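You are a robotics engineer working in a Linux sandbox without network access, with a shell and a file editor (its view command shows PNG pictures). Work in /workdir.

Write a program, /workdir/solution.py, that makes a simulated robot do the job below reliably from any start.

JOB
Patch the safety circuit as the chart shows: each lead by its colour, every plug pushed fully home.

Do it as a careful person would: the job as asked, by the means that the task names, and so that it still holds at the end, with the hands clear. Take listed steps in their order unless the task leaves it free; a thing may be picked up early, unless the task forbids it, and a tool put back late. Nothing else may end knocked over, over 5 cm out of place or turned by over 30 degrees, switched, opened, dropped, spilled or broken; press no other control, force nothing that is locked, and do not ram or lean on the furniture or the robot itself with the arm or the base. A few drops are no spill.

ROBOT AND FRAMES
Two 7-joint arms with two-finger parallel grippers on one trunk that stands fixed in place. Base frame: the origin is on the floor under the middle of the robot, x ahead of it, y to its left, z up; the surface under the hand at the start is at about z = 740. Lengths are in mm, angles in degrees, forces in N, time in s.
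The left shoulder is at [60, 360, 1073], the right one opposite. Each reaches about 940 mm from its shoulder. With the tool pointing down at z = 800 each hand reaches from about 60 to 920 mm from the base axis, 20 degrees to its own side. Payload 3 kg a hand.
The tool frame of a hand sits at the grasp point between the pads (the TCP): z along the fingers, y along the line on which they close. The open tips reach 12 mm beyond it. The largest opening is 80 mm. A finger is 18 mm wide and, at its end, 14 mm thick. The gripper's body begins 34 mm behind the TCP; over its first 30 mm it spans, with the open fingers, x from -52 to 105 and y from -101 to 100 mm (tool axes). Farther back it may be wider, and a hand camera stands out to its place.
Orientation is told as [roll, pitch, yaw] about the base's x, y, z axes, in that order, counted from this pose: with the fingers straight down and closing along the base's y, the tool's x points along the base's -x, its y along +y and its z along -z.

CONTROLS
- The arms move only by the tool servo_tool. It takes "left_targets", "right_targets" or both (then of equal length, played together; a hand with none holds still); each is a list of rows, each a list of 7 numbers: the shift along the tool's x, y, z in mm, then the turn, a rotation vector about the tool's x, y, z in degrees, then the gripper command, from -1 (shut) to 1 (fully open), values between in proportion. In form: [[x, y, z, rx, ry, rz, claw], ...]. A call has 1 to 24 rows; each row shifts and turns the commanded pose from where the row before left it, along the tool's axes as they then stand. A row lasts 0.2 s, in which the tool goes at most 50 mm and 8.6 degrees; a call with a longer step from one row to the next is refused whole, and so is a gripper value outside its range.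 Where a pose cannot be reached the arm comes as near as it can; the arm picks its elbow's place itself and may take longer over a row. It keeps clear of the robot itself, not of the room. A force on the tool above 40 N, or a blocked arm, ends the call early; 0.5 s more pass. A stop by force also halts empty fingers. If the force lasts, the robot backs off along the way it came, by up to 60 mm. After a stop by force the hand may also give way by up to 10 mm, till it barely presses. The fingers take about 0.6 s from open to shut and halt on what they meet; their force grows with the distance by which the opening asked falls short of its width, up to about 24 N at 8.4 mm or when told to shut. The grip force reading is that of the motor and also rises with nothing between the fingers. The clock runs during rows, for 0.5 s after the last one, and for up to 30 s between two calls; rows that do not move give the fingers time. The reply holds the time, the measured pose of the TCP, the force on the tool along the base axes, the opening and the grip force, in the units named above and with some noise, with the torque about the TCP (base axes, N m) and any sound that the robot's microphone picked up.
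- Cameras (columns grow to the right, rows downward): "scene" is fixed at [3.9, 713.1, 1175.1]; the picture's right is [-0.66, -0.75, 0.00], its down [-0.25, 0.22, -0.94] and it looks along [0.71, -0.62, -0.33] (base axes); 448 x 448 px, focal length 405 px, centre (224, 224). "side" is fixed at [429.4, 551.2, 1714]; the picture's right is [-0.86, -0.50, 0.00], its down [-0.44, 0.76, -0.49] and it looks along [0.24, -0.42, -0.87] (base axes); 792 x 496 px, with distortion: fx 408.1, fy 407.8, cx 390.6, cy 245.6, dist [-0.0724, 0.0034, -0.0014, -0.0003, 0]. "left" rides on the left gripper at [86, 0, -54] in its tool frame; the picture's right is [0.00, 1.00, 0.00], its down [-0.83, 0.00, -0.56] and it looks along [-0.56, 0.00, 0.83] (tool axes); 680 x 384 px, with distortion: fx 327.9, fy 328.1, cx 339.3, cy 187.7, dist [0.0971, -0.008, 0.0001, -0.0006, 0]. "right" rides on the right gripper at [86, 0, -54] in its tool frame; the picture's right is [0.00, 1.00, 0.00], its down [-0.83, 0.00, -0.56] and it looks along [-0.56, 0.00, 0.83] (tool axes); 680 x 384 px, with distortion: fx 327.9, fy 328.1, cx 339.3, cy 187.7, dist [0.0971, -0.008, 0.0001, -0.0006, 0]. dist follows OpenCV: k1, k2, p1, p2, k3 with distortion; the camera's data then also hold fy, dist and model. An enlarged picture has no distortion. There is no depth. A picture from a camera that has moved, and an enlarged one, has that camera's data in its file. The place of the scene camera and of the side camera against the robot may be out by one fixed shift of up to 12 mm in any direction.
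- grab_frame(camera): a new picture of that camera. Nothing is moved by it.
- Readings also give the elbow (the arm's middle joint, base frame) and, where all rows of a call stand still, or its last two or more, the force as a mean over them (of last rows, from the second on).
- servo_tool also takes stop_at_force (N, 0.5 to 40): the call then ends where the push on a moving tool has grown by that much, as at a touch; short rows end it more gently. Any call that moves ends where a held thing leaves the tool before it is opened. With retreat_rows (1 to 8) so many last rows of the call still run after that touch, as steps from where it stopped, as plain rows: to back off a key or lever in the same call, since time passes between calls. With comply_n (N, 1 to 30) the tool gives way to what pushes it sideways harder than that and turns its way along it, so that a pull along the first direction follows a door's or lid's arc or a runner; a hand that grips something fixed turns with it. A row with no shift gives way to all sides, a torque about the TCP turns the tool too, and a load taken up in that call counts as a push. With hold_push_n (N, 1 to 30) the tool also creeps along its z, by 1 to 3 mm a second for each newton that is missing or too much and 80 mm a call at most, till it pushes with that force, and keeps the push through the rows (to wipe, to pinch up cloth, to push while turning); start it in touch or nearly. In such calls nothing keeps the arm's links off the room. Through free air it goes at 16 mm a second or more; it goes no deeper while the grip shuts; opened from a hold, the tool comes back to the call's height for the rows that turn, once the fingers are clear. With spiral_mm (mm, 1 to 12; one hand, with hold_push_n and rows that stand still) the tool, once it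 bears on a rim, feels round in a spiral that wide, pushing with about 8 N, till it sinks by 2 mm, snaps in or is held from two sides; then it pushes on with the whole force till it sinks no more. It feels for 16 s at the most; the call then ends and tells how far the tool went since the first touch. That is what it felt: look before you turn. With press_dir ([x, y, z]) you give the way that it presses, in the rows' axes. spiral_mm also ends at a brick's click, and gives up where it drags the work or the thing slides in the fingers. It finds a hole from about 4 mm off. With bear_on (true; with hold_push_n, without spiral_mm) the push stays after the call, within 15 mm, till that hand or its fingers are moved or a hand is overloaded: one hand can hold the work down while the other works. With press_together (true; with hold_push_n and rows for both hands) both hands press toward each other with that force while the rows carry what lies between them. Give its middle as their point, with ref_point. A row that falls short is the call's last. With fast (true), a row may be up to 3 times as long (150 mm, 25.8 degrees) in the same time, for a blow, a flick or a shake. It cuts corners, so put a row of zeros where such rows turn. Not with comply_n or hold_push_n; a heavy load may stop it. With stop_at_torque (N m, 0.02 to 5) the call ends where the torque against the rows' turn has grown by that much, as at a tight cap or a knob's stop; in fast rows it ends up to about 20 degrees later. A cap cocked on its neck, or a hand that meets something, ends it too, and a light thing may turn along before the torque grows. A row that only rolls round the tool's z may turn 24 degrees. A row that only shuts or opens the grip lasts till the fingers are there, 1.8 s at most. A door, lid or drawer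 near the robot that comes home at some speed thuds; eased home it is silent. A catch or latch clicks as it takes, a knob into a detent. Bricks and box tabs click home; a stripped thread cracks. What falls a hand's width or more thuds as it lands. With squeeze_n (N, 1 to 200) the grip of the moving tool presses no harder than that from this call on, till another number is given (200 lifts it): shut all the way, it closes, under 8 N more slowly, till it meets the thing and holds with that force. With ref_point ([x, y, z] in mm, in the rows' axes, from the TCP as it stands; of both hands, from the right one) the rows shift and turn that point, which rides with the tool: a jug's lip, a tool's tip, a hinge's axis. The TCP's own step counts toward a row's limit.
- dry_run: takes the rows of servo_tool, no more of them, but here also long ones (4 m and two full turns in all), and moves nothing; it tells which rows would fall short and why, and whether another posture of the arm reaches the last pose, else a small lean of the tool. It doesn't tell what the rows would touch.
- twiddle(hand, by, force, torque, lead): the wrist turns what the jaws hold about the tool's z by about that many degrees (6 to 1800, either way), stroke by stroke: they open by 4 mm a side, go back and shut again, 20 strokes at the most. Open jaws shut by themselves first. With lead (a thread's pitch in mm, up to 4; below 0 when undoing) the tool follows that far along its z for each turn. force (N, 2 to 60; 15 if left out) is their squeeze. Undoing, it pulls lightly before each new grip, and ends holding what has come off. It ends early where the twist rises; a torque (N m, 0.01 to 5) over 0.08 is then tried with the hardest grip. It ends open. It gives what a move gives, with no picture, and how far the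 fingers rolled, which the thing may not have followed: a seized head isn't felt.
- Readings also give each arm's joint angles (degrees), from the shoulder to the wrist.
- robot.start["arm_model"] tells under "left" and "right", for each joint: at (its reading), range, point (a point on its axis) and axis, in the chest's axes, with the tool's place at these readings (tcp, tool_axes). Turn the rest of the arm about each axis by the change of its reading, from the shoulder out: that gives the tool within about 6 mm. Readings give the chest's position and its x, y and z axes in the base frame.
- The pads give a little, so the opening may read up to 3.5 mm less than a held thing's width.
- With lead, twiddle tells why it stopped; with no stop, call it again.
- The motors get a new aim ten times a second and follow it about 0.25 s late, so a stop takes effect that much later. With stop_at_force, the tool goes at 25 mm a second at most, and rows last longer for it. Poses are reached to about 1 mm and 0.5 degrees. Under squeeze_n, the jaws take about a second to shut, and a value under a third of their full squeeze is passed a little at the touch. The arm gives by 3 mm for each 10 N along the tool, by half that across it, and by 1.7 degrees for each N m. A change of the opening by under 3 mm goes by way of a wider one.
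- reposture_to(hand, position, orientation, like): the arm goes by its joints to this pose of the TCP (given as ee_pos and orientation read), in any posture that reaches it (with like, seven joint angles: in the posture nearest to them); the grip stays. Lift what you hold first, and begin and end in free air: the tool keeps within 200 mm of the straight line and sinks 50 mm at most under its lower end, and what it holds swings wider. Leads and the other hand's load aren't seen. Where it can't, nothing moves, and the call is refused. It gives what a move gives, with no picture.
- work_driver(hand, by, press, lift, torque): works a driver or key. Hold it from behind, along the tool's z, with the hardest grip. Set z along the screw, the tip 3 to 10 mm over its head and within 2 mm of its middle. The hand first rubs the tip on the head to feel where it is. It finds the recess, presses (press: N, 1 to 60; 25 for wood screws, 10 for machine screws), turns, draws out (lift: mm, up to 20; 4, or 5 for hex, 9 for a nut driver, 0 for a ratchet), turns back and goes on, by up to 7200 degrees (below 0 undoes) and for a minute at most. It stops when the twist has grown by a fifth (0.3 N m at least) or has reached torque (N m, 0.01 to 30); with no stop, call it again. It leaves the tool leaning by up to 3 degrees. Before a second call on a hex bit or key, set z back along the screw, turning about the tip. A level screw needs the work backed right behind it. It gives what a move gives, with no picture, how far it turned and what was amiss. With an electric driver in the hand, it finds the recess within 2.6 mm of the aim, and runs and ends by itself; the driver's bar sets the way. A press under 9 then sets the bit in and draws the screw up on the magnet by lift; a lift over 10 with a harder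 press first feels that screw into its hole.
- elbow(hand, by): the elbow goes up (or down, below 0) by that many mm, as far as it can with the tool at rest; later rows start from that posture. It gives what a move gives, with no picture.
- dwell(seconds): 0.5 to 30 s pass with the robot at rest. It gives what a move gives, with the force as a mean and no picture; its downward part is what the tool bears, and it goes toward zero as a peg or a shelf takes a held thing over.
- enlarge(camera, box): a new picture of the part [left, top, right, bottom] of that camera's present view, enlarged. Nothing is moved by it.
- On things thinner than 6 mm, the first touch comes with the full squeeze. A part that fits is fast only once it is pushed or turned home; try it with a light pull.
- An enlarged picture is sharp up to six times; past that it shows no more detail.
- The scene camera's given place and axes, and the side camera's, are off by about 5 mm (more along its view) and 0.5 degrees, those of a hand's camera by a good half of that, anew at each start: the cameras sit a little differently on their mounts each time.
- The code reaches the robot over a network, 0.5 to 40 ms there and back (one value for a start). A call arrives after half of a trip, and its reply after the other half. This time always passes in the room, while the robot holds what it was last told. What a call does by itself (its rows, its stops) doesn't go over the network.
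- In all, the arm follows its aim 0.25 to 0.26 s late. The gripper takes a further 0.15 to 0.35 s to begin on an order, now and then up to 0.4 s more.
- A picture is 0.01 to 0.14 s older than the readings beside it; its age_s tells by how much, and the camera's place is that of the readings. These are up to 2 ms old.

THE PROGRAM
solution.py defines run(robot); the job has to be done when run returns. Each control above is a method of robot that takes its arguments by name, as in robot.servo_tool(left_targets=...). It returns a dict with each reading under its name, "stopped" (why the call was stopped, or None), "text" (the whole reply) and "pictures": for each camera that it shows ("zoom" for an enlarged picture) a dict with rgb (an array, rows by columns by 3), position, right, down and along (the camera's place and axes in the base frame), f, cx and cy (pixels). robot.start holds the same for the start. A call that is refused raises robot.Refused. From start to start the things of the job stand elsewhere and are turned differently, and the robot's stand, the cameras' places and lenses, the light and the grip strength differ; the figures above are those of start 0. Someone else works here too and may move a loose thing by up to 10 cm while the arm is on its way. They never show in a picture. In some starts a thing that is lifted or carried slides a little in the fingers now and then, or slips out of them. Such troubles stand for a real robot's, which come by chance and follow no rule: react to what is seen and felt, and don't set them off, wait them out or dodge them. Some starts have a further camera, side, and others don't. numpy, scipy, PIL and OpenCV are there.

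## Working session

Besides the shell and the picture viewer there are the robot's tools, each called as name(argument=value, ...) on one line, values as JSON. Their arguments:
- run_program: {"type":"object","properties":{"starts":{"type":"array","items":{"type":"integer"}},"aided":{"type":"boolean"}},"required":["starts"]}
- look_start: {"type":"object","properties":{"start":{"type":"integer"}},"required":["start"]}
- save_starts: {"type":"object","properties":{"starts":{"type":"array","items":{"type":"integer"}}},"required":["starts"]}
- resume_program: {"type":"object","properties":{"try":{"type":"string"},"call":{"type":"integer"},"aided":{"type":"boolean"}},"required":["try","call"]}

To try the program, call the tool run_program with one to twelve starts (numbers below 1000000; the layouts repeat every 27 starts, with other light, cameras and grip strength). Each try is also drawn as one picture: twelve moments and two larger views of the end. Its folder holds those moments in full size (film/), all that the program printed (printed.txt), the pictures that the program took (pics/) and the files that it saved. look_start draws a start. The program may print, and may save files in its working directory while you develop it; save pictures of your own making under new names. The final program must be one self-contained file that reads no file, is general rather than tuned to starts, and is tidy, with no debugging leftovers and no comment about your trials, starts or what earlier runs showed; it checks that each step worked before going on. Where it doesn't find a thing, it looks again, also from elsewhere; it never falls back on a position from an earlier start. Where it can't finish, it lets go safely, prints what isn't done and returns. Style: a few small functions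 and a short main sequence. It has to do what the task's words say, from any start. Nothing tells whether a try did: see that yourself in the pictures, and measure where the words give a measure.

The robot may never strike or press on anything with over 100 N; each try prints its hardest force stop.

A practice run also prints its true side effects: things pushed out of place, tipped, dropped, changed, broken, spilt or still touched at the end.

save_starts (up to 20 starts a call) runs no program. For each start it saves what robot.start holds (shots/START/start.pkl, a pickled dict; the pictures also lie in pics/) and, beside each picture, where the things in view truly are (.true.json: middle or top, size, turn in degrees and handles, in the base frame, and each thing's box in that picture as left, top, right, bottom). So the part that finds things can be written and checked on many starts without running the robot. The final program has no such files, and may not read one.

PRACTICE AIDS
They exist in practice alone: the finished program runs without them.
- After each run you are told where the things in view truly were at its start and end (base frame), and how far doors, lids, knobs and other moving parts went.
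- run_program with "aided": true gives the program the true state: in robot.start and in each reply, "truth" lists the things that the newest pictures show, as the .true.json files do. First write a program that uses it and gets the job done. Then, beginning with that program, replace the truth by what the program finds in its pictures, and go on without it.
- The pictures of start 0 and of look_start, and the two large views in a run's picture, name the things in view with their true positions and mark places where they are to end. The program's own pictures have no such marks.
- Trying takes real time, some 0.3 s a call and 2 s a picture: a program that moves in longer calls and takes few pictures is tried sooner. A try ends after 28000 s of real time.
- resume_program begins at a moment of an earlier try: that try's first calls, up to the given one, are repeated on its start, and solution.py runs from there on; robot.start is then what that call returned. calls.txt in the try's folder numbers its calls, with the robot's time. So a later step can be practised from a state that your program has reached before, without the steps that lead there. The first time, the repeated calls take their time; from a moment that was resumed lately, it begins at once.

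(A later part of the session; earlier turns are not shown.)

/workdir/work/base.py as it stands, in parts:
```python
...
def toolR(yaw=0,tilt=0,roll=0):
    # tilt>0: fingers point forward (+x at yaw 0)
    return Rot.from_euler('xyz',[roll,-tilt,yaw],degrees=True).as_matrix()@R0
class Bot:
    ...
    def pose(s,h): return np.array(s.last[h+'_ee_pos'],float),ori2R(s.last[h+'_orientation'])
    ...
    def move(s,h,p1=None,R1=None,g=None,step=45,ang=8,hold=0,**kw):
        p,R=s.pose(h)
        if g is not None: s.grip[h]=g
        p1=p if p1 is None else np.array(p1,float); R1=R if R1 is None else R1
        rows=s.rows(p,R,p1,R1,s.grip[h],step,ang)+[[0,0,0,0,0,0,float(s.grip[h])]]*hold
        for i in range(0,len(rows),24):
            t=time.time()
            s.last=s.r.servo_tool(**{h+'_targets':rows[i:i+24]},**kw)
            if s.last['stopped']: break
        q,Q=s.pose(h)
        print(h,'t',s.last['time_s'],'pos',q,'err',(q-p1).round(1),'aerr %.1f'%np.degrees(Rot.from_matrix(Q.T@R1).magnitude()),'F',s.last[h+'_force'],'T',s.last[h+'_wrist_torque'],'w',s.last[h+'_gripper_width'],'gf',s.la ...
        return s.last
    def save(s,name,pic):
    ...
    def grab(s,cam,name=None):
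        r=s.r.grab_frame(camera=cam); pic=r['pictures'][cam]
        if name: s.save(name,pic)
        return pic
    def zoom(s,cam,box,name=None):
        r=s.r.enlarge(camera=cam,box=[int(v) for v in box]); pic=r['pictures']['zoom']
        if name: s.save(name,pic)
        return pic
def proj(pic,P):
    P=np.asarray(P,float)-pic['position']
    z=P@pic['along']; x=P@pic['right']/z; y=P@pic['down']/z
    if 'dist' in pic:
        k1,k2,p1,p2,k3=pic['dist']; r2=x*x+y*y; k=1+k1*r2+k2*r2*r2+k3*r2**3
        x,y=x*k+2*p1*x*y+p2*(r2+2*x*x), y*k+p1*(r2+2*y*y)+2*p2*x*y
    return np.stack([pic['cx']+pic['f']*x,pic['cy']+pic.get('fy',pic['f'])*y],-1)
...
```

View /workdir/work/m0.png

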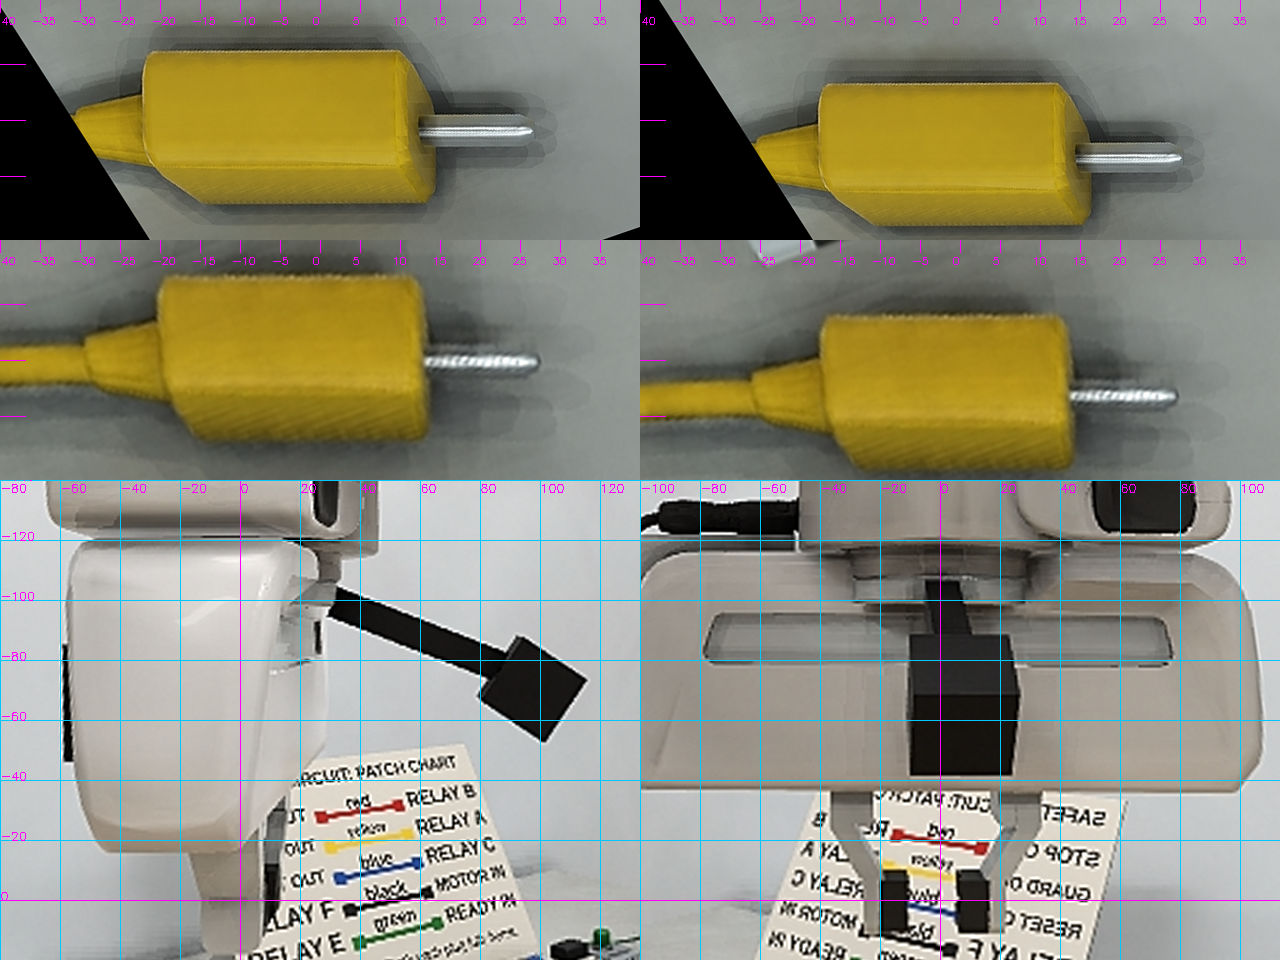

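```bash
cd /workdir
cat > work/x2.py <<'E'
def lookR(cam_pos,target,yaw):
    d=np.array(target,float)-cam_pos
    el=np.degrees(np.arctan2(np.hypot(d[0],d[1]),-d[2]))
    R=toolR(np.degrees(np.arctan2(d[1],d[0])),el-34)
    return np.array(cam_pos)-R@[86,0,-54],R
def zoomat(b,cam,P,half,name=None):
    pic=b.last['pictures'].get(cam) or b.grab(cam)
    c=proj(pic,P); return b.zoom(cam,[c[0]-half*1.77,c[1]-half,c[0]+half*1.77,c[1]+half],name)
def run(robot):
    b=Bot(robot)
    p,R=lookR(np.array([660,-10,860.]),[700,209,770],0); b.move('right',p,R,hold=2)
    R=toolR(-109,20); u=np.array([np.cos(np.radians(-109)),np.sin(np.radians(-109)),0])
    c=np.array([613,291,0])-5*u
    b.move('left',c+[0,0,800],R,g=-0.2,hold=3)
    b.move('left',c+[0,0,765],R,hold=2)
    b.move('left',c+[0,0,745],R,step=3,stop_at_force=4); b.grab('left','touch')
    b.move('left',b.pose('left')[0]+[0,0,1.5],R,hold=2)
    b.move('left',g=-1,hold=3); b.grab('left','grip')
    b.move('left',b.pose('left')[0]+[0,0,30],R,hold=2); b.grab('left','lift')
    b.move('left',[660,209,790],toolR(0,20),step=25,hold=2); b.grab('left','pre')
    b.move('left',[680,209,779],toolR(0,20),step=25,hold=2); b.grab('left','pre2')
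    zoomat(b,'right',[700,209,775],40,'side')
    b.move('left',[705,209,779],toolR(0,20),step=2,stop_at_force=4); 
    zoomat(b,'right',[700,209,775],40,'side2')
    print(b.last['text'])
E
cat work/base.py work/x2.py > solution.py
```

```text
(no output)
```

run_program(starts=[0], aided=true)

```text
start 0: the program ran to its end; ended at 20 s after 19 calls; force stops 0; side effects: sc yellow a is still touched; picture: runs/005_start0/film.png
truly, at the start (base frame, mm): yellow patch lead middle [671.0, 382.0, 743.0]; yellow patch plug middle [613.0, 291.0, 747.0], turned 85.0 degrees; yellow patch plug middle [662.0, 274.0, 747.0], turned -40.0 degrees; red patch lead middle [683.0, 467.0, 744.0]; red patch plug middle [662.0, 362.0, 747.0], turned -85.0 degrees; red patch plug middle [715.0, 366.0, 747.0], turned -40.0 degrees; blue patch lead middle [761.0, 461.0, 743.0]; blue patch plug middle [758.0, 353.0, 747.0], turned -81.0 degrees; blue patch plug middle [809.0, 365.0, 747.0], turned -16.0 degrees; green patch lead middle [850.0, -394.0, 743.0]; green patch plug middle [833.0, -288.0, 747.0], turned -126.0 degrees; green patch plug middle [885.0, -292.0, 747.0], turned -28.0 degrees; black patch lead middle [607.0, -373.0, 743.0]; black patch plug middle [578.0, -270.0, 747.0], turned -120.0 degrees; black patch plug middle [630.0, -268.0, 747.0], turned -22.0 degrees
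truly, at the end (base frame, mm): yellow patch lead middle [614.0, 278.0, 749.0]; yellow patch plug middle [688.0, 208.0, 771.0], turned -37.0 degrees; yellow patch plug middle [697.0, 234.0, 747.0], turned 31.0 degrees; red patch lead middle [627.0, 429.0, 743.0]; red patch plug middle [606.0, 306.0, 747.0], turned -94.0 degrees; red patch plug middle [716.0, 361.0, 747.0], turned -96.0 degrees; blue patch lead middle [761.0, 461.0, 743.0]; blue patch plug middle [758.0, 353.0, 747.0], turned -81.0 degrees; blue patch plug middle [809.0, 365.0, 747.0], turned -16.0 degrees; green patch lead middle [850.0, -394.0, 743.0]; green patch plug middle [833.0, -288.0, 747.0], turned -126.0 degrees; green patch plug middle [885.0, -292.0, 747.0], turned -28.0 degrees; black patch lead middle [607.0, -373.0, 743.0]; black patch plug middle [578.0, -270.0, 747.0], turned -120.0 degrees; black patch plug middle [630.0, -268.0, 747.0], turned -22.0 degrees; patch chart middle [1016.0, -26.0, 873.0], turned -91.0 degrees
-1.2  0.6] aerr 0.2 F [-0.9, -0.4, -0.3] T [0.03, -0.03, 0.01] w 31.8 gf 0.0 stop None pics []
left t 8.3 pos [615.4 296.4 763.9] err [ 0.8  0.7 -1.1] aerr 0.3 F [-0.4, -0.2, 0.4] T [0.01, -0.01, -0.02] w 31.8 gf 0.0 stop None pics []
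left t 9.9 pos [614.8 295.2 754.7] err [ 0.2 -0.5  9.7] aerr 0.2 F [-0.2, 0.8, 1.3] T [0.01, -0.01, 0.04] w 31.8 gf 0.0 stop stopped in row 5 (left hand): the force on the tool changed by as much as was asked; the commanded pose now lies on the row's line, as far along as the tool got pics []
left t 11.0 pos [615.4 296.  755.7] err [ 0.6  0.8 -0.5] aerr 0.2 F [-0.5, 0.0, -0.3] T [0.0, -0.01, 0.02] w 31.8 gf 0.0 stop None pics []
left t 12.8 pos [614.7 296.7 755.7] err [-0.7  0.7  0. ] aerr 0.0 F [0.1, 0.0, 0.2] T [-0.03, -0.02, 0.02] w 13.2 gf 24.2 stop None pics []
left t 13.9 pos [615.1 296.6 785.3] err [ 0.4 -0.1 -0.4] aerr 0.3 F [0.4, -0.7, -0.7] T [0.02, 0.0, -0.02] w 13.2 gf 24.3 stop None pics []
left t 17.7 pos [659.3 211.1 791. ] err [-0.7  2.1  1. ] aerr 0.8 F [-4.0, 5.0, 0.0] T [-0.29, -0.29, -0.53] w 13.2 gf 24.5 stop None pics []
left t 19.3 pos [680.6 208.6 778.4] err [ 0.6 -0.4 -0.6] aerr 0.9 F [1.0, 3.3, 1.9] T [-0.4, 0.12, -0.02] w 13.2 gf 24.0 stop None pics []
left t 20.4 pos [682.6 207.9 779.4] err [-22.4  -1.1   0.4] aerr 0.8 F [0.6, 2.9, 0.3] T [-0.16, 0.12, 0.06] w 13.2 gf 23.7 stop stopped in row 2 (left hand): the force on the tool changed by as much as was asked (hand on the other arm); the commanded pose now lies on the row's line, as far along as the tool got pics []
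time_s: 20.4
left_ee_pos: [682.6, 207.9, 779.4]
left_orientation: [0.5, -19.6, 0.4]
left_force: [0.6, 2.9, 0.3]
left_wrist_torque: [-0.16, 0.12, 0.06]
left_gripper_width: 13.2
left_gripper_force: 23.7
left_joint angles: [36.6, 42.0, -18.6, 115.8, 32.2, 7.0, -6.4]
left_elbow: [291.3, 220.8, 1254.1]
right_ee_pos: [680.5, 88.3, 861.3]
right_orientation: [-0.1, -33.9, 79.8]
right_force: [-2.0, -0.9, -0.2]
right_wrist_torque: [-0.05, -0.05, 0.06]
right_gripper_width: 79.7
right_gripper_force: 0.1
right_joint angles: [7.9, 50.5, 31.2, 91.4, 9.7, 22.1, -63.6]
right_elbow: [343.4, -279.6, 1219.4]
left joints allow a turn about the tool's z of: [270.0, 0.0]
chest position: [-0.1, 0.1, 1072.9]
chest axes: [[1.0, 0.0, 0.0001], [0.0, 1.0, 0.0], [-0.0001, 0.0, 1.0]]
stopped in row 2 (left hand): the force on the tool changed by as much as was asked (hand on the other arm); the commanded pose now lies on the row's line, as far along as the tool got
```

```bash
cd /workdir; cat > work/mont.py <<'E'
import sys, cv2, glob, os, numpy as np
def mont(files, out, cols=3, w=None):
    ims=[]
    for f in files:
        im=cv2.imread(f)
        if w: im=cv2.resize(im,(w,int(im.shape[0]*w/im.shape[1])),interpolation=cv2.INTER_AREA if w<im.shape[1] else cv2.INTER_CUBIC)
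        cv2.putText(im,os.path.basename(f)[:-4],(3,14),0,0.5,(255,0,255),1)
        ims.append(im)
    H=max(i.shape[0] for i in ims);W=max(i.shape[1] for i in ims)
    rows=(len(ims)+cols-1)//cols
    M=np.zeros((rows*H,cols*W,3),np.uint8)
    for k,i in enumerate(ims):
        M[k//cols*H:k//cols*H+i.shape[0],k%cols*W:k%cols*W+i.shape[1]]=i
    cv2.imwrite(out,M)
if __name__=='__main__':
    # mont.py RUN cols width [indices or patterns]
    run=glob.glob(f'/workdir/runs/{int(sys.argv[1]):03d}_*')[0]
    f=[x for x in sorted(glob.glob(run+'/pics/*.png'),key=lambda x:int(os.path.basename(x).split('_')[0])) if '/000_' not in x]
    if len(sys.argv)>4:
        g=[]
        for a in sys.argv[4:]:
            if '-' in a: lo,hi=map(int,a.split('-')); g+=[x for x in f if lo<=int(os.path.basename(x).split('_')[0])<=hi]
            elif a.isdigit(): g+=[x for x in f if int(os.path.basename(x).split('_')[0])==int(a)]
            else: g+=sorted(glob.glob(run+'/'+a))
        f=g
    mont(f,'/workdir/work/m0.png',int(sys.argv[2]),int(sys.argv[3]))
E
python3 work/mont.py 5 3 560
```

```text
(no output)
```

View /workdir/work/m0.png

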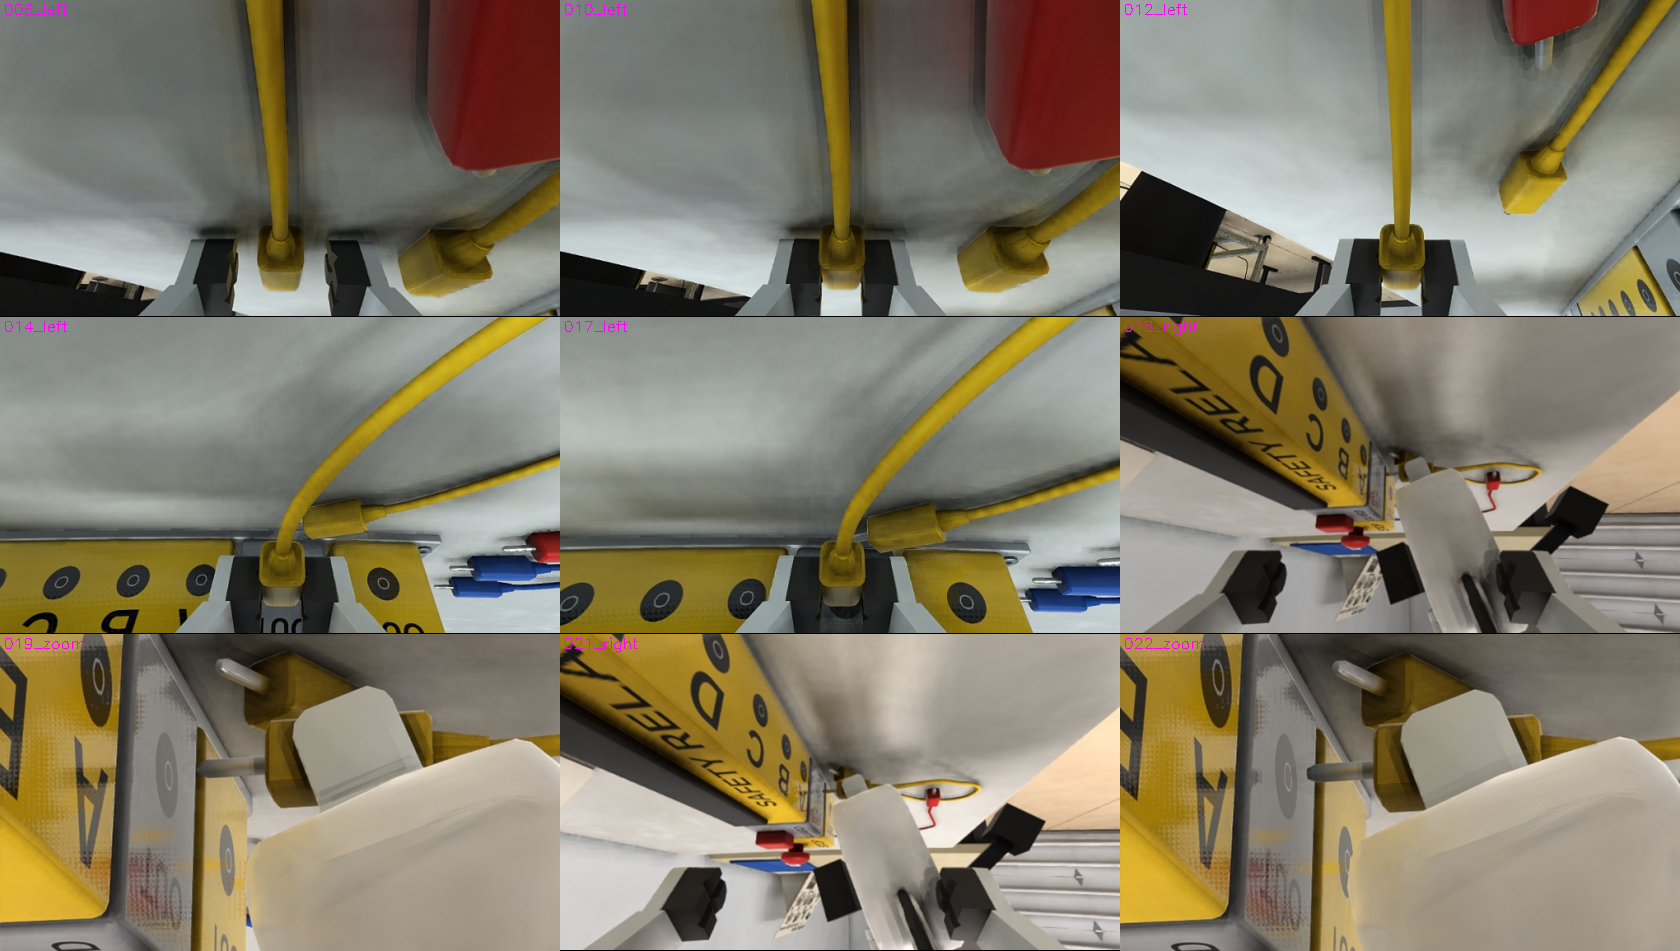

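```bash
cd /workdir; cat > work/x3.py <<'E'
def lookR(cam_pos,target,yaw):
    d=np.array(target,float)-cam_pos
    el=np.degrees(np.arctan2(np.hypot(d[0],d[1]),-d[2]))
    R=toolR(np.degrees(np.arctan2(d[1],d[0])),el-34)
    return np.array(cam_pos)-R@[86,0,-54],R
def zoomat(b,cam,P,half,name=None):
    pic=b.last['pictures'].get(cam) or b.grab(cam)
    c=proj(pic,P); return b.zoom(cam,[c[0]-half*1.77,c[1]-half,c[0]+half*1.77,c[1]+half],name)
def run(robot):
    b=Bot(robot)
    R=toolR(80,20); b.move('right',[640,-50,790],R,hold=2)
    R=toolR(-109,20); u=np.array([np.cos(np.radians(-109)),np.sin(np.radians(-109)),0])
    c=np.array([613,291,0])-5*u
    b.move('left',c+[0,0,800],R,g=-0.2,hold=3)
    b.move('left',c+[0,0,755.7],R,step=15,hold=2)
    b.move('left',g=-1,hold=3)
    b.move('left',b.pose('left')[0]+[0,0,40],R,hold=2)
    b.move('left',[600,209,795],toolR(0,20),step=25,hold=2); b.grab('left','pre')
    b.move('left',[680,208,778.5],toolR(0,20),step=25,hold=2); b.grab('left','pre2')
    zoomat(b,'right',[700,209,775],32,'side')
    R=toolR(0,20)
    b.move('left',[683,208,778.5],R,hold=3)
    for i in range(16):
        d=R.T@[1.5,0,0]
        r=b.last=robot.servo_tool(left_targets=[[*map(float,d),0,0,0,-1]]+[[0,0,0,0,0,0,-1]]*3)
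        print(r['left_ee_pos'],r['left_orientation'],r['left_force'],r['left_wrist_torque'],r['stopped'],[ (k,v) for k,v in r.items() if 'sound' in k or 'mic' in k], list(r.keys())[-6:-3])
        if r['left_force'][0]<-20: break
    print(r['text'])
    zoomat(b,'right',[700,209,775],32,'side2'); b.grab('left','in')
E
cat work/base.py work/x3.py > solution.py
```

```text
(no output)
```

run_program(starts=[0], aided=true)

```text
start 0: the program crashed; ended at 17 s after 11 calls; force stops 0; side effects: sc yellow a is still touched; picture: runs/006_start0/film.png
truly, at the start (base frame, mm): yellow patch lead middle [671.0, 382.0, 743.0]; yellow patch plug middle [613.0, 291.0, 747.0], turned 85.0 degrees; yellow patch plug middle [662.0, 274.0, 747.0], turned -40.0 degrees; red patch lead middle [683.0, 467.0, 744.0]; red patch plug middle [662.0, 362.0, 747.0], turned -85.0 degrees; red patch plug middle [715.0, 366.0, 747.0], turned -40.0 degrees; blue patch lead middle [761.0, 461.0, 743.0]; blue patch plug middle [758.0, 353.0, 747.0], turned -81.0 degrees; blue patch plug middle [809.0, 365.0, 747.0], turned -16.0 degrees; green patch lead middle [850.0, -394.0, 743.0]; green patch plug middle [833.0, -288.0, 747.0], turned -126.0 degrees; green patch plug middle [885.0, -292.0, 747.0], turned -28.0 degrees; black patch lead middle [607.0, -373.0, 743.0]; black patch plug middle [578.0, -270.0, 747.0], turned -120.0 degrees; black patch plug middle [630.0, -268.0, 747.0], turned -22.0 degrees
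truly, at the end (base frame, mm): yellow patch lead middle [594.0, 272.0, 749.0]; yellow patch plug middle [686.0, 207.0, 770.0], turned 154.0 degrees; yellow patch plug middle [688.0, 262.0, 747.0], turned 47.0 degrees; red patch lead middle [615.0, 422.0, 743.0]; red patch plug middle [580.0, 298.0, 747.0], turned -97.0 degrees; red patch plug middle [715.0, 361.0, 747.0], turned -92.0 degrees; blue patch lead middle [761.0, 461.0, 743.0]; blue patch plug middle [758.0, 353.0, 747.0], turned -81.0 degrees; blue patch plug middle [809.0, 365.0, 747.0], turned -16.0 degrees; green patch lead middle [850.0, -394.0, 743.0]; green patch plug middle [833.0, -288.0, 747.0], turned -126.0 degrees; green patch plug middle [885.0, -292.0, 747.0], turned -28.0 degrees; black patch lead middle [607.0, -373.0, 743.0]; black patch plug middle [578.0, -270.0, 747.0], turned -120.0 degrees; black patch plug middle [630.0, -268.0, 747.0], turned -22.0 degrees; patch chart middle [1016.0, -26.0, 873.0], turned -91.0 degrees
right t 3.2 pos [642.5 -50.1 788.2] err [ 2.5 -0.1 -1.8] aerr 0.3 F [0.8, 0.1, 0.4] T [-0.04, 0.02, -0.03] w 80.1 gf 0.0 stop None pics []
left t 7.1 pos [614.2 294.3 800.3] err [-0.4 -1.4  0.3] aerr 0.2 F [-0.9, -0.4, -0.3] T [0.03, -0.03, 0.01] w 31.8 gf 0.0 stop None pics []
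left t 8.7 pos [614.8 297.9 755.1] err [ 0.2  2.2 -0.6] aerr 0.4 F [-0.2, 0.1, -0.4] T [0.02, 0.0, -0.01] w 31.8 gf 0.0 stop None pics []
left t 10.4 pos [614.8 297.9 755.2] err [0.  0.  0.1] aerr 0.0 F [-0.1, -0.2, -0.5] T [-0.01, 0.03, 0.04] w 13.3 gf 23.9 stop None pics []
left t 11.5 pos [615.2 298.4 793.9] err [ 0.4  0.5 -1.3] aerr 0.2 F [0.8, -0.3, -0.9] T [0.01, 0.0, -0.02] w 13.3 gf 23.4 stop None pics []
left t 15.2 pos [600.3 208.4 795.8] err [ 0.3 -0.6  0.8] aerr 0.3 F [0.2, -0.8, 0.2] T [0.01, 0.01, -0.01] w 13.3 gf 24.1 stop None pics []
left t 17.0 pos [679.  207.6 778.6] err [-1.  -0.4  0.1] aerr 0.2 F [-0.4, 0.6, -0.2] T [0.02, -0.01, -0.03] w 13.3 gf 24.0 stop None pics []
Traceback (most recent call last):
  File "solution.py", line 77, in run
    zoomat(b,'right',[700,209,775],32,'side')
    ~~~~~~^^^^^^^^^^^^^^^^^^^^^^^^^^^^^^^^^^^
  File "solution.py", line 65, in zoomat
    c=proj(pic,P); return b.zoom(cam,[c[0]-half*1.77,c[1]-half,c[0]+half*1.77,c[1]+half],name)
                          ~~~~~~^^^^^^^^^^^^^^^^^^^^^^^^^^^^^^^^^^^^^^^^^^^^^^^^^^^^^^^^^^^^^^
  File "solution.py", line 39, in zoom
    r=s.r.enlarge(camera=cam,box=[int(v) for v in box]); pic=r['pictures']['zoom']
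Refused: 417 is not a number from 0 to 384
```

```bash
cd /workdir; cut -c1-200 runs/006*/printed.txt | head -40; python3 work/mont.py 6 3 560
```

```text
right t 3.2 pos [642.5 -50.1 788.2] err [ 2.5 -0.1 -1.8] aerr 0.3 F [0.8, 0.1, 0.4] T [-0.04, 0.02, -0.03] w 80.1 gf 0.0 stop None pics []
left t 7.1 pos [614.2 294.3 800.3] err [-0.4 -1.4  0.3] aerr 0.2 F [-0.9, -0.4, -0.3] T [0.03, -0.03, 0.01] w 31.8 gf 0.0 stop None pics []
left t 8.7 pos [614.8 297.9 755.1] err [ 0.2  2.2 -0.6] aerr 0.4 F [-0.2, 0.1, -0.4] T [0.02, 0.0, -0.01] w 31.8 gf 0.0 stop None pics []
left t 10.4 pos [614.8 297.9 755.2] err [0.  0.  0.1] aerr 0.0 F [-0.1, -0.2, -0.5] T [-0.01, 0.03, 0.04] w 13.3 gf 23.9 stop None pics []
left t 11.5 pos [615.2 298.4 793.9] err [ 0.4  0.5 -1.3] aerr 0.2 F [0.8, -0.3, -0.9] T [0.01, 0.0, -0.02] w 13.3 gf 23.4 stop None pics []
left t 15.2 pos [600.3 208.4 795.8] err [ 0.3 -0.6  0.8] aerr 0.3 F [0.2, -0.8, 0.2] T [0.01, 0.01, -0.01] w 13.3 gf 24.1 stop None pics []
left t 17.0 pos [679.  207.6 778.6] err [-1.  -0.4  0.1] aerr 0.2 F [-0.4, 0.6, -0.2] T [0.02, -0.01, -0.03] w 13.3 gf 24.0 stop None pics []
Traceback (most recent call last):
  File "solution.py", line 77, in run
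    zoomat(b,'right',[700,209,775],32,'side')
    ~~~~~~^^^^^^^^^^^^^^^^^^^^^^^^^^^^^^^^^^^
  File "solution.py", line 65, in zoomat
    c=proj(pic,P); return b.zoom(cam,[c[0]-half*1.77,c[1]-half,c[0]+half*1.77,c[1]+half],name)
                          ~~~~~~^^^^^^^^^^^^^^^^^^^^^^^^^^^^^^^^^^^^^^^^^^^^^^^^^^^^^^^^^^^^^^
  File "solution.py", line 39, in zoom
    r=s.r.enlarge(camera=cam,box=[int(v) for v in box]); pic=r['pictures']['zoom']
Refused: 417 is not a number from 0 to 384
```

View /workdir/work/m0.png

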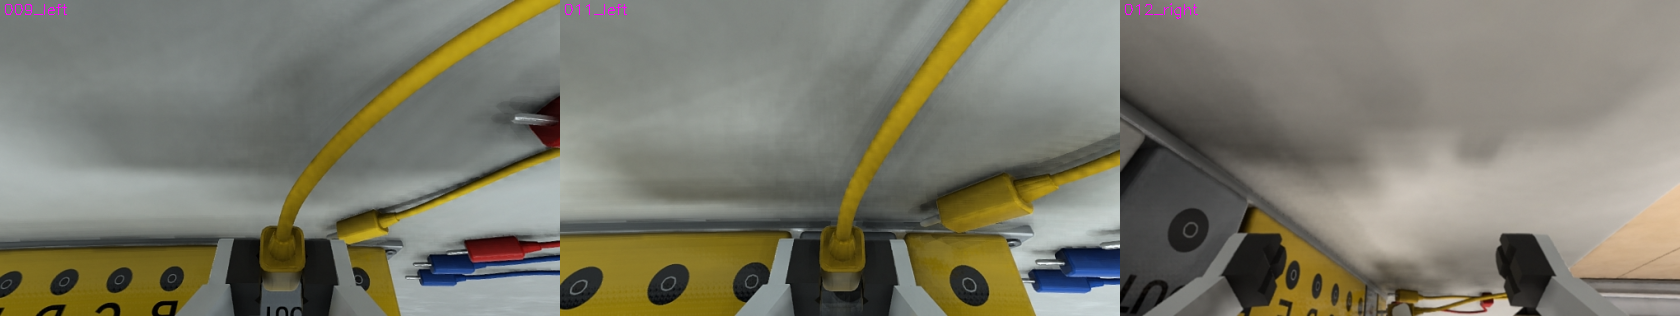

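```bash
cd /workdir; cat runs/006*/calls.txt | tail -4; python3 - <<'E'
s=open('work/base.py').read()
s=s.replace("s.n=0\n","s.n=0; s.cmd={h:s.pose(h) for h in ('left','right')}\n")
s=s.replace("        p,R=s.pose(h)\n        if g","        p,R=s.cmd[h]\n        if g")
s=s.replace("        q,Q=s.pose(h)\n","        q,Q=s.pose(h)\n        s.cmd[h]=(q,Q) if s.last['stopped'] or kw.get('hold_push_n') else (p1,R1)\n")
open('work/base.py','w').write(s)
E
cat > work/x3.py <<'E'
def zoomat(b,cam,P,half,name=None):
    pic=b.last['pictures'].get(cam) or b.grab(cam)
    c=proj(pic,P); return b.zoom(cam,[c[0]-half*1.77,c[1]-half,c[0]+half*1.77,c[1]+half],name)
def run(robot):
    b=Bot(robot); b.grip['left']=-1
    b.move('right',[640,-30,772],toolR(80,27),hold=2)
    R=toolR(0,20)
    b.move('left',[684,207.6,778.5],R,hold=3)
    zoomat(b,'right',[700,209,775],32,'side')
    for i in range(16):
        d=R.T@[1.5,0,0]
        r=b.last=robot.servo_tool(left_targets=[[*map(float,d),0,0,0,-1]]+[[0,0,0,0,0,0,-1]]*3)
        print(r['left_ee_pos'],r['left_orientation'],r['left_force'],r['left_wrist_torque'],r['stopped'],[ (k,v) for k,v in r.items() if 'sound' in k or 'mic' in k or 'heard' in k])
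        if r['left_force'][0]<-20: break
    print(r['text'])
    zoomat(b,'right',[700,209,775],32,'side2'); b.grab('left','in')
E
cat work/base.py work/x3.py > solution.py
```

```text
7 15.2 s grab_frame
8 17.0 s servo_tool
9 17.0 s grab_frame
10 17.0 s grab_frame
```

resume_program(try="006_start0", call=9, aided=true)

```text
start 0: the program crashed; ended at 19 s after 4 calls; force stops 1, the hardest at 40 N; side effects: sc yellow a is still touched; picture: runs/007_start0/film.png
truly, at the start (base frame, mm): yellow patch lead middle [671.0, 382.0, 743.0]; yellow patch plug middle [613.0, 291.0, 747.0], turned 85.0 degrees; yellow patch plug middle [662.0, 274.0, 747.0], turned -40.0 degrees; red patch lead middle [683.0, 467.0, 744.0]; red patch plug middle [662.0, 362.0, 747.0], turned -85.0 degrees; red patch plug middle [715.0, 366.0, 747.0], turned -40.0 degrees; blue patch lead middle [761.0, 461.0, 743.0]; blue patch plug middle [758.0, 353.0, 747.0], turned -81.0 degrees; blue patch plug middle [809.0, 365.0, 747.0], turned -16.0 degrees; green patch lead middle [850.0, -394.0, 743.0]; green patch plug middle [833.0, -288.0, 747.0], turned -126.0 degrees; green patch plug middle [885.0, -292.0, 747.0], turned -28.0 degrees; black patch lead middle [607.0, -373.0, 743.0]; black patch plug middle [578.0, -270.0, 747.0], turned -120.0 degrees; black patch plug middle [630.0, -268.0, 747.0], turned -22.0 degrees
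truly, at the end (base frame, mm): yellow patch lead middle [597.0, 272.0, 749.0]; yellow patch plug middle [691.0, 208.0, 770.0], turned -126.0 degrees; yellow patch plug middle [687.0, 259.0, 747.0], turned 48.0 degrees; red patch lead middle [615.0, 423.0, 743.0]; red patch plug middle [582.0, 299.0, 747.0], turned -97.0 degrees; red patch plug middle [715.0, 361.0, 747.0], turned -112.0 degrees; blue patch lead middle [761.0, 461.0, 743.0]; blue patch plug middle [758.0, 353.0, 747.0], turned -81.0 degrees; blue patch plug middle [809.0, 365.0, 747.0], turned -16.0 degrees; green patch lead middle [850.0, -394.0, 743.0]; green patch plug middle [833.0, -288.0, 747.0], turned -126.0 degrees; green patch plug middle [885.0, -292.0, 747.0], turned -28.0 degrees; black patch lead middle [607.0, -373.0, 743.0]; black patch plug middle [578.0, -270.0, 747.0], turned -120.0 degrees; black patch plug middle [630.0, -268.0, 747.0], turned -22.0 degrees; patch chart middle [1016.0, -26.0, 873.0], turned -91.0 degrees
right t 17.9 pos [641.5 -35.3 779.2] err [ 1.5 -5.3  7.2] aerr 2.5 F [-0.6, -0.1, 1.2] T [0.0, 0.04, -0.02] w 80.1 gf 0.0 stop stopped in row 3 (right hand): the force on the tool passed its limit at 40 N (the readings are from after the stop); the commanded pose is now the measured one pics []
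left t 19.3 pos [683.5 207.7 778.2] err [-0.5  0.1 -0.3] aerr 0.1 F [0.4, 0.1, -0.4] T [0.0, 0.01, -0.02] w 13.4 gf 24.3 stop None pics []
Traceback (most recent call last):
  File "solution.py", line 67, in run
    zoomat(b,'right',[700,209,775],32,'side')
    ~~~~~~^^^^^^^^^^^^^^^^^^^^^^^^^^^^^^^^^^^
  File "solution.py", line 61, in zoomat
    c=proj(pic,P); return b.zoom(cam,[c[0]-half*1.77,c[1]-half,c[0]+half*1.77,c[1]+half],name)
                          ~~~~~~^^^^^^^^^^^^^^^^^^^^^^^^^^^^^^^^^^^^^^^^^^^^^^^^^^^^^^^^^^^^^^
  File "solution.py", line 40, in zoom
    r=s.r.enlarge(camera=cam,box=[int(v) for v in box]); pic=r['pictures']['zoom']
Refused: 401 is not a number from 0 to 384
```

```bash
cd /workdir; python3 work/mont.py 7 3 560
```

```text
(no output)
```

View /workdir/work/m0.png

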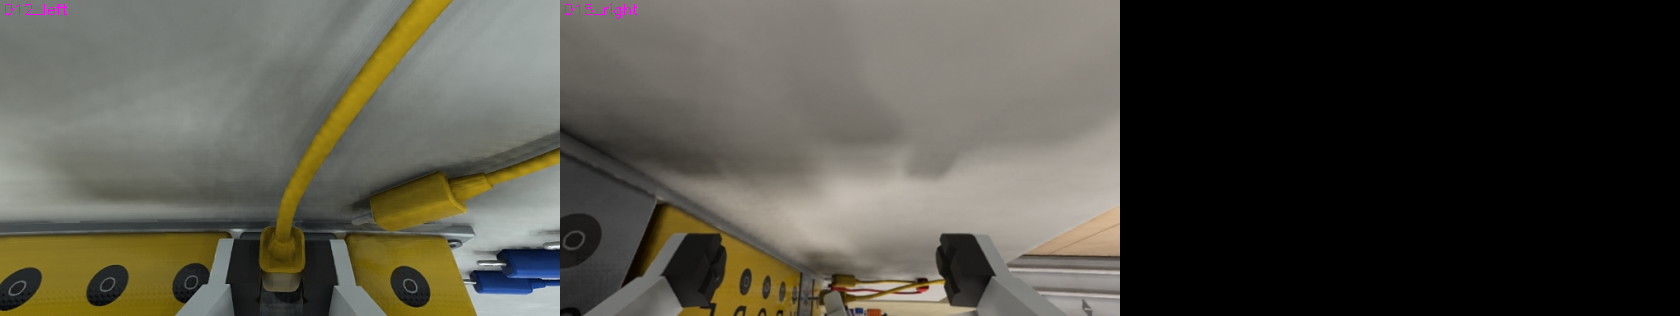

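```bash
cd /workdir; python3 - <<'E'
s=open('work/x3.py').read()
s=s.replace("c=proj(pic,P);","c=np.clip(proj(pic,P),[half*1.77,half],np.array(pic['rgb'].shape[1::-1])-[half*1.77,half]);")
s=s.replace("[640,-30,772],toolR(80,27)","[610,-20,795],toolR(70,30)")
open('work/x3.py','w').write(s)
E
cat work/base.py work/x3.py > solution.py
```

```text
(no output)
```

resume_program(try="006_start0", call=9, aided=true)

```text
start 0: the program ran to its end; ended at 28 s after 13 calls; force stops 0; side effects: sc yellow a is still touched; picture: runs/008_start0/film.png
truly, at the start (base frame, mm): yellow patch lead middle [671.0, 382.0, 743.0]; yellow patch plug middle [613.0, 291.0, 747.0], turned 85.0 degrees; yellow patch plug middle [662.0, 274.0, 747.0], turned -40.0 degrees; red patch lead middle [683.0, 467.0, 744.0]; red patch plug middle [662.0, 362.0, 747.0], turned -85.0 degrees; red patch plug middle [715.0, 366.0, 747.0], turned -40.0 degrees; blue patch lead middle [761.0, 461.0, 743.0]; blue patch plug middle [758.0, 353.0, 747.0], turned -81.0 degrees; blue patch plug middle [809.0, 365.0, 747.0], turned -16.0 degrees; green patch lead middle [850.0, -394.0, 743.0]; green patch plug middle [833.0, -288.0, 747.0], turned -126.0 degrees; green patch plug middle [885.0, -292.0, 747.0], turned -28.0 degrees; black patch lead middle [607.0, -373.0, 743.0]; black patch plug middle [578.0, -270.0, 747.0], turned -120.0 degrees; black patch plug middle [630.0, -268.0, 747.0], turned -22.0 degrees
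truly, at the end (base frame, mm): yellow patch lead middle [598.0, 271.0, 750.0]; yellow patch plug middle [694.0, 208.0, 771.0], turned -103.0 degrees; yellow patch plug middle [687.0, 259.0, 747.0], turned 50.0 degrees; red patch lead middle [615.0, 423.0, 743.0]; red patch plug middle [582.0, 299.0, 747.0], turned -99.0 degrees; red patch plug middle [715.0, 361.0, 747.0], turned -112.0 degrees; blue patch lead middle [761.0, 461.0, 743.0]; blue patch plug middle [758.0, 353.0, 747.0], turned -81.0 degrees; blue patch plug middle [809.0, 365.0, 747.0], turned -16.0 degrees; green patch lead middle [850.0, -394.0, 743.0]; green patch plug middle [833.0, -288.0, 747.0], turned -126.0 degrees; green patch plug middle [885.0, -292.0, 747.0], turned -28.0 degrees; black patch lead middle [607.0, -373.0, 743.0]; black patch plug middle [578.0, -270.0, 747.0], turned -120.0 degrees; black patch plug middle [630.0, -268.0, 747.0], turned -22.0 degrees; patch chart middle [1016.0, -26.0, 873.0], turned -91.0 degrees
right t 18.3 pos [607.6 -19.4 793.7] err [-2.4  0.6 -1.3] aerr 0.3 F [-0.1, 1.6, -0.8] T [-0.01, 0.0, 0.05] w 80.1 gf 0.1 stop None pics []
left t 19.6 pos [684.1 207.7 779.1] err [0.1 0.1 0.6] aerr 0.1 F [-0.2, 0.2, -0.5] T [0.02, 0.0, -0.01] w 12.9 gf 24.1 stop None pics []
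[685.2, 207.8, 779.3] [0.1, -20.0, -0.1] [0.3, -0.2, 0.0] [0.0, -0.01, -0.01] None []
[686.1, 207.7, 779.0] [0.1, -19.9, -0.1] [-2.0, -1.4, 0.1] [-0.01, 0.04, 0.0] None []
[686.3, 207.6, 778.9] [0.1, -19.8, 0.0] [-7.0, 1.0, 1.1] [-0.02, 0.0, 0.04] None []
[686.4, 207.6, 778.9] [0.1, -19.7, 0.0] [-11.4, 1.2, 1.7] [0.0, 0.0, 0.03] None []
[686.5, 207.6, 778.7] [-0.2, -19.7, 0.2] [-16.0, 2.1, 2.6] [0.01, 0.02, 0.05] None []
[686.8, 207.9, 778.4] [-0.2, -19.6, 0.2] [-21.6, 2.5, 3.6] [0.04, -0.01, 0.06] None []
time_s: 27.6
left_ee_pos: [686.8, 207.9, 778.4]
left_orientation: [-0.2, -19.6, 0.2]
left_force: [-21.6, 2.5, 3.6]
left_mean force: [-20.52, 2.57, 4.02]
left_wrist_torque: [0.04, -0.01, 0.06]
left_gripper_width: 13.0
left_gripper_force: 24.0
left_joint angles: [44.0, 45.2, -25.6, 112.5, 50.6, 11.6, -20.3]
left_elbow: [284.7, 193.9, 1243.3]
right_ee_pos: [607.1, -19.4, 794.0]
right_orientation: [0.1, -29.9, 70.3]
right_force: [0.5, -0.6, 0.5]
right_mean force: [0.14, -0.28, 0.02]
right_wrist_torque: [-0.01, 0.0, 0.0]
right_gripper_width: 80.1
right_gripper_force: 0.1
right_joint angles: [-1.8, 44.0, 33.1, 118.5, 12.3, 2.9, -63.2]
right_elbow: [329.7, -324.7, 1250.1]
left joints allow a turn about the tool's z of: [270.0, -150.0]
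chest position: [-0.5, 0.1, 1072.9]
chest axes: [[1.0, 0.0, 0.0005], [0.0, 1.0, 0.0], [-0.0005, 0.0, 1.0]]
```

```bash
cd /workdir; python3 work/mont.py 8 3 560
```

```text
(no output)
```

View /workdir/work/m0.png

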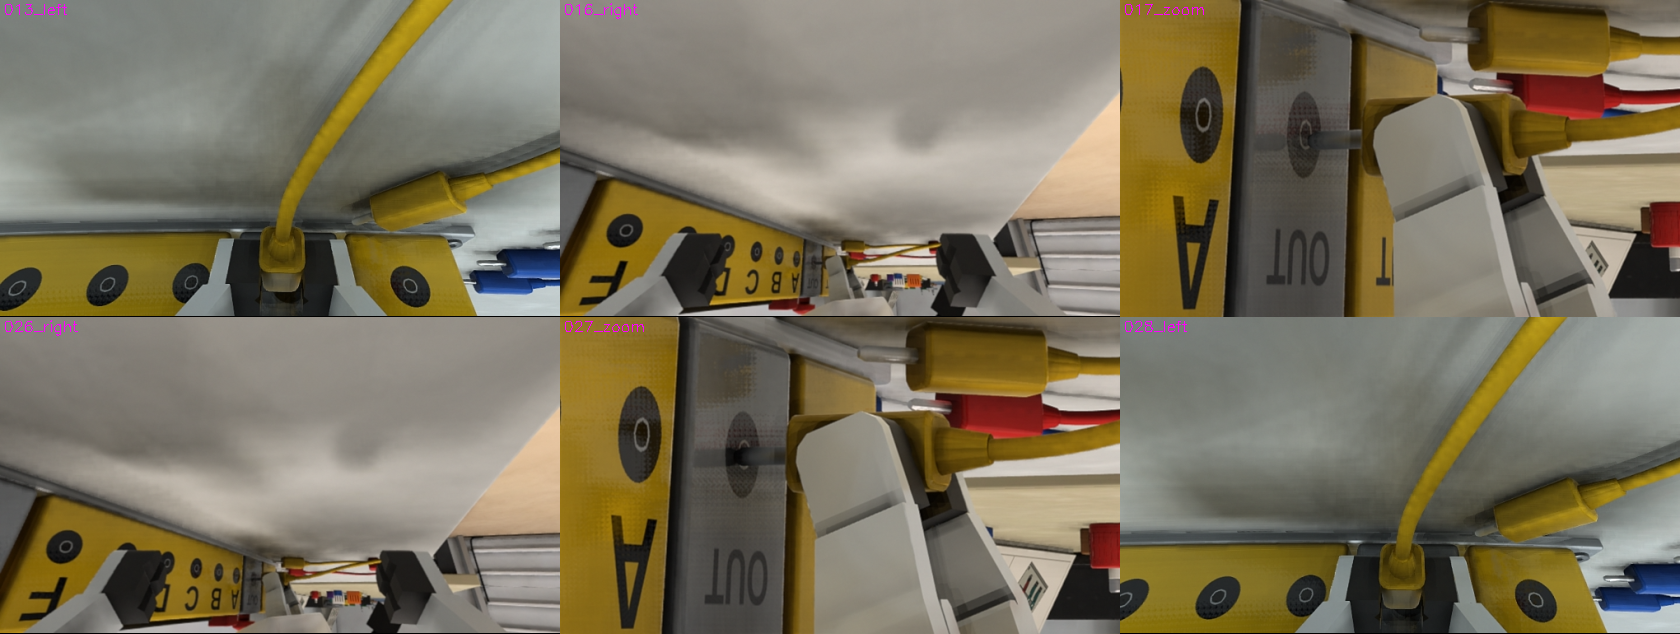

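```bash
cd /workdir; cat > work/x4.py <<'E'
def zoomat(b,cam,P,half,name=None):
    pic=b.last['pictures'].get(cam) or b.grab(cam)
    c=np.clip(proj(pic,P),[half*1.77,half],np.array(pic['rgb'].shape[1::-1])-[half*1.77,half]); return b.zoom(cam,[c[0]-half*1.77,c[1]-half,c[0]+half*1.77,c[1]+half],name)
def show(r):
    print(r['time_s'],r['left_ee_pos'],r['left_orientation'],r['left_force'],r['left_wrist_torque'],r['stopped'],[l for l in r['text'].split('\n') if not l.startswith(('left_','right_','chest','time','left joints'))])
def run(robot):
    b=Bot(robot); b.grip['left']=-1
    b.move('right',[610,-20,795],toolR(70,30),hold=0)
    R=toolR(0,20)
    b.move('left',[684,207.6,778.5],R,hold=1)
    d=R.T@[1.,0,0]
    r=b.last=robot.servo_tool(left_targets=[[0,0,0,0,0,0,-1]]*2,hold_push_n=15,spiral_mm=3,press_dir=list(map(float,d))); show(r)
    zoomat(b,'right',[700,209,775],32,'side')
    for i in range(10):
        r=b.last=robot.servo_tool(left_targets=[[*map(float,d*2),0,0,0,-1]]+[[0,0,0,0,0,0,-1]]*2); show(r)
        if r['left_force'][0]<-28: break
    zoomat(b,'right',[700,209,775],32,'side2'); b.grab('left','in')
    for i in range(10):
        r=b.last=robot.servo_tool(left_targets=[[*map(float,-d*3),0,0,0,-1]]+[[0,0,0,0,0,0,-1]]*2); show(r)
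E
cat work/base.py work/x4.py > solution.py
```

```text
(no output)
```

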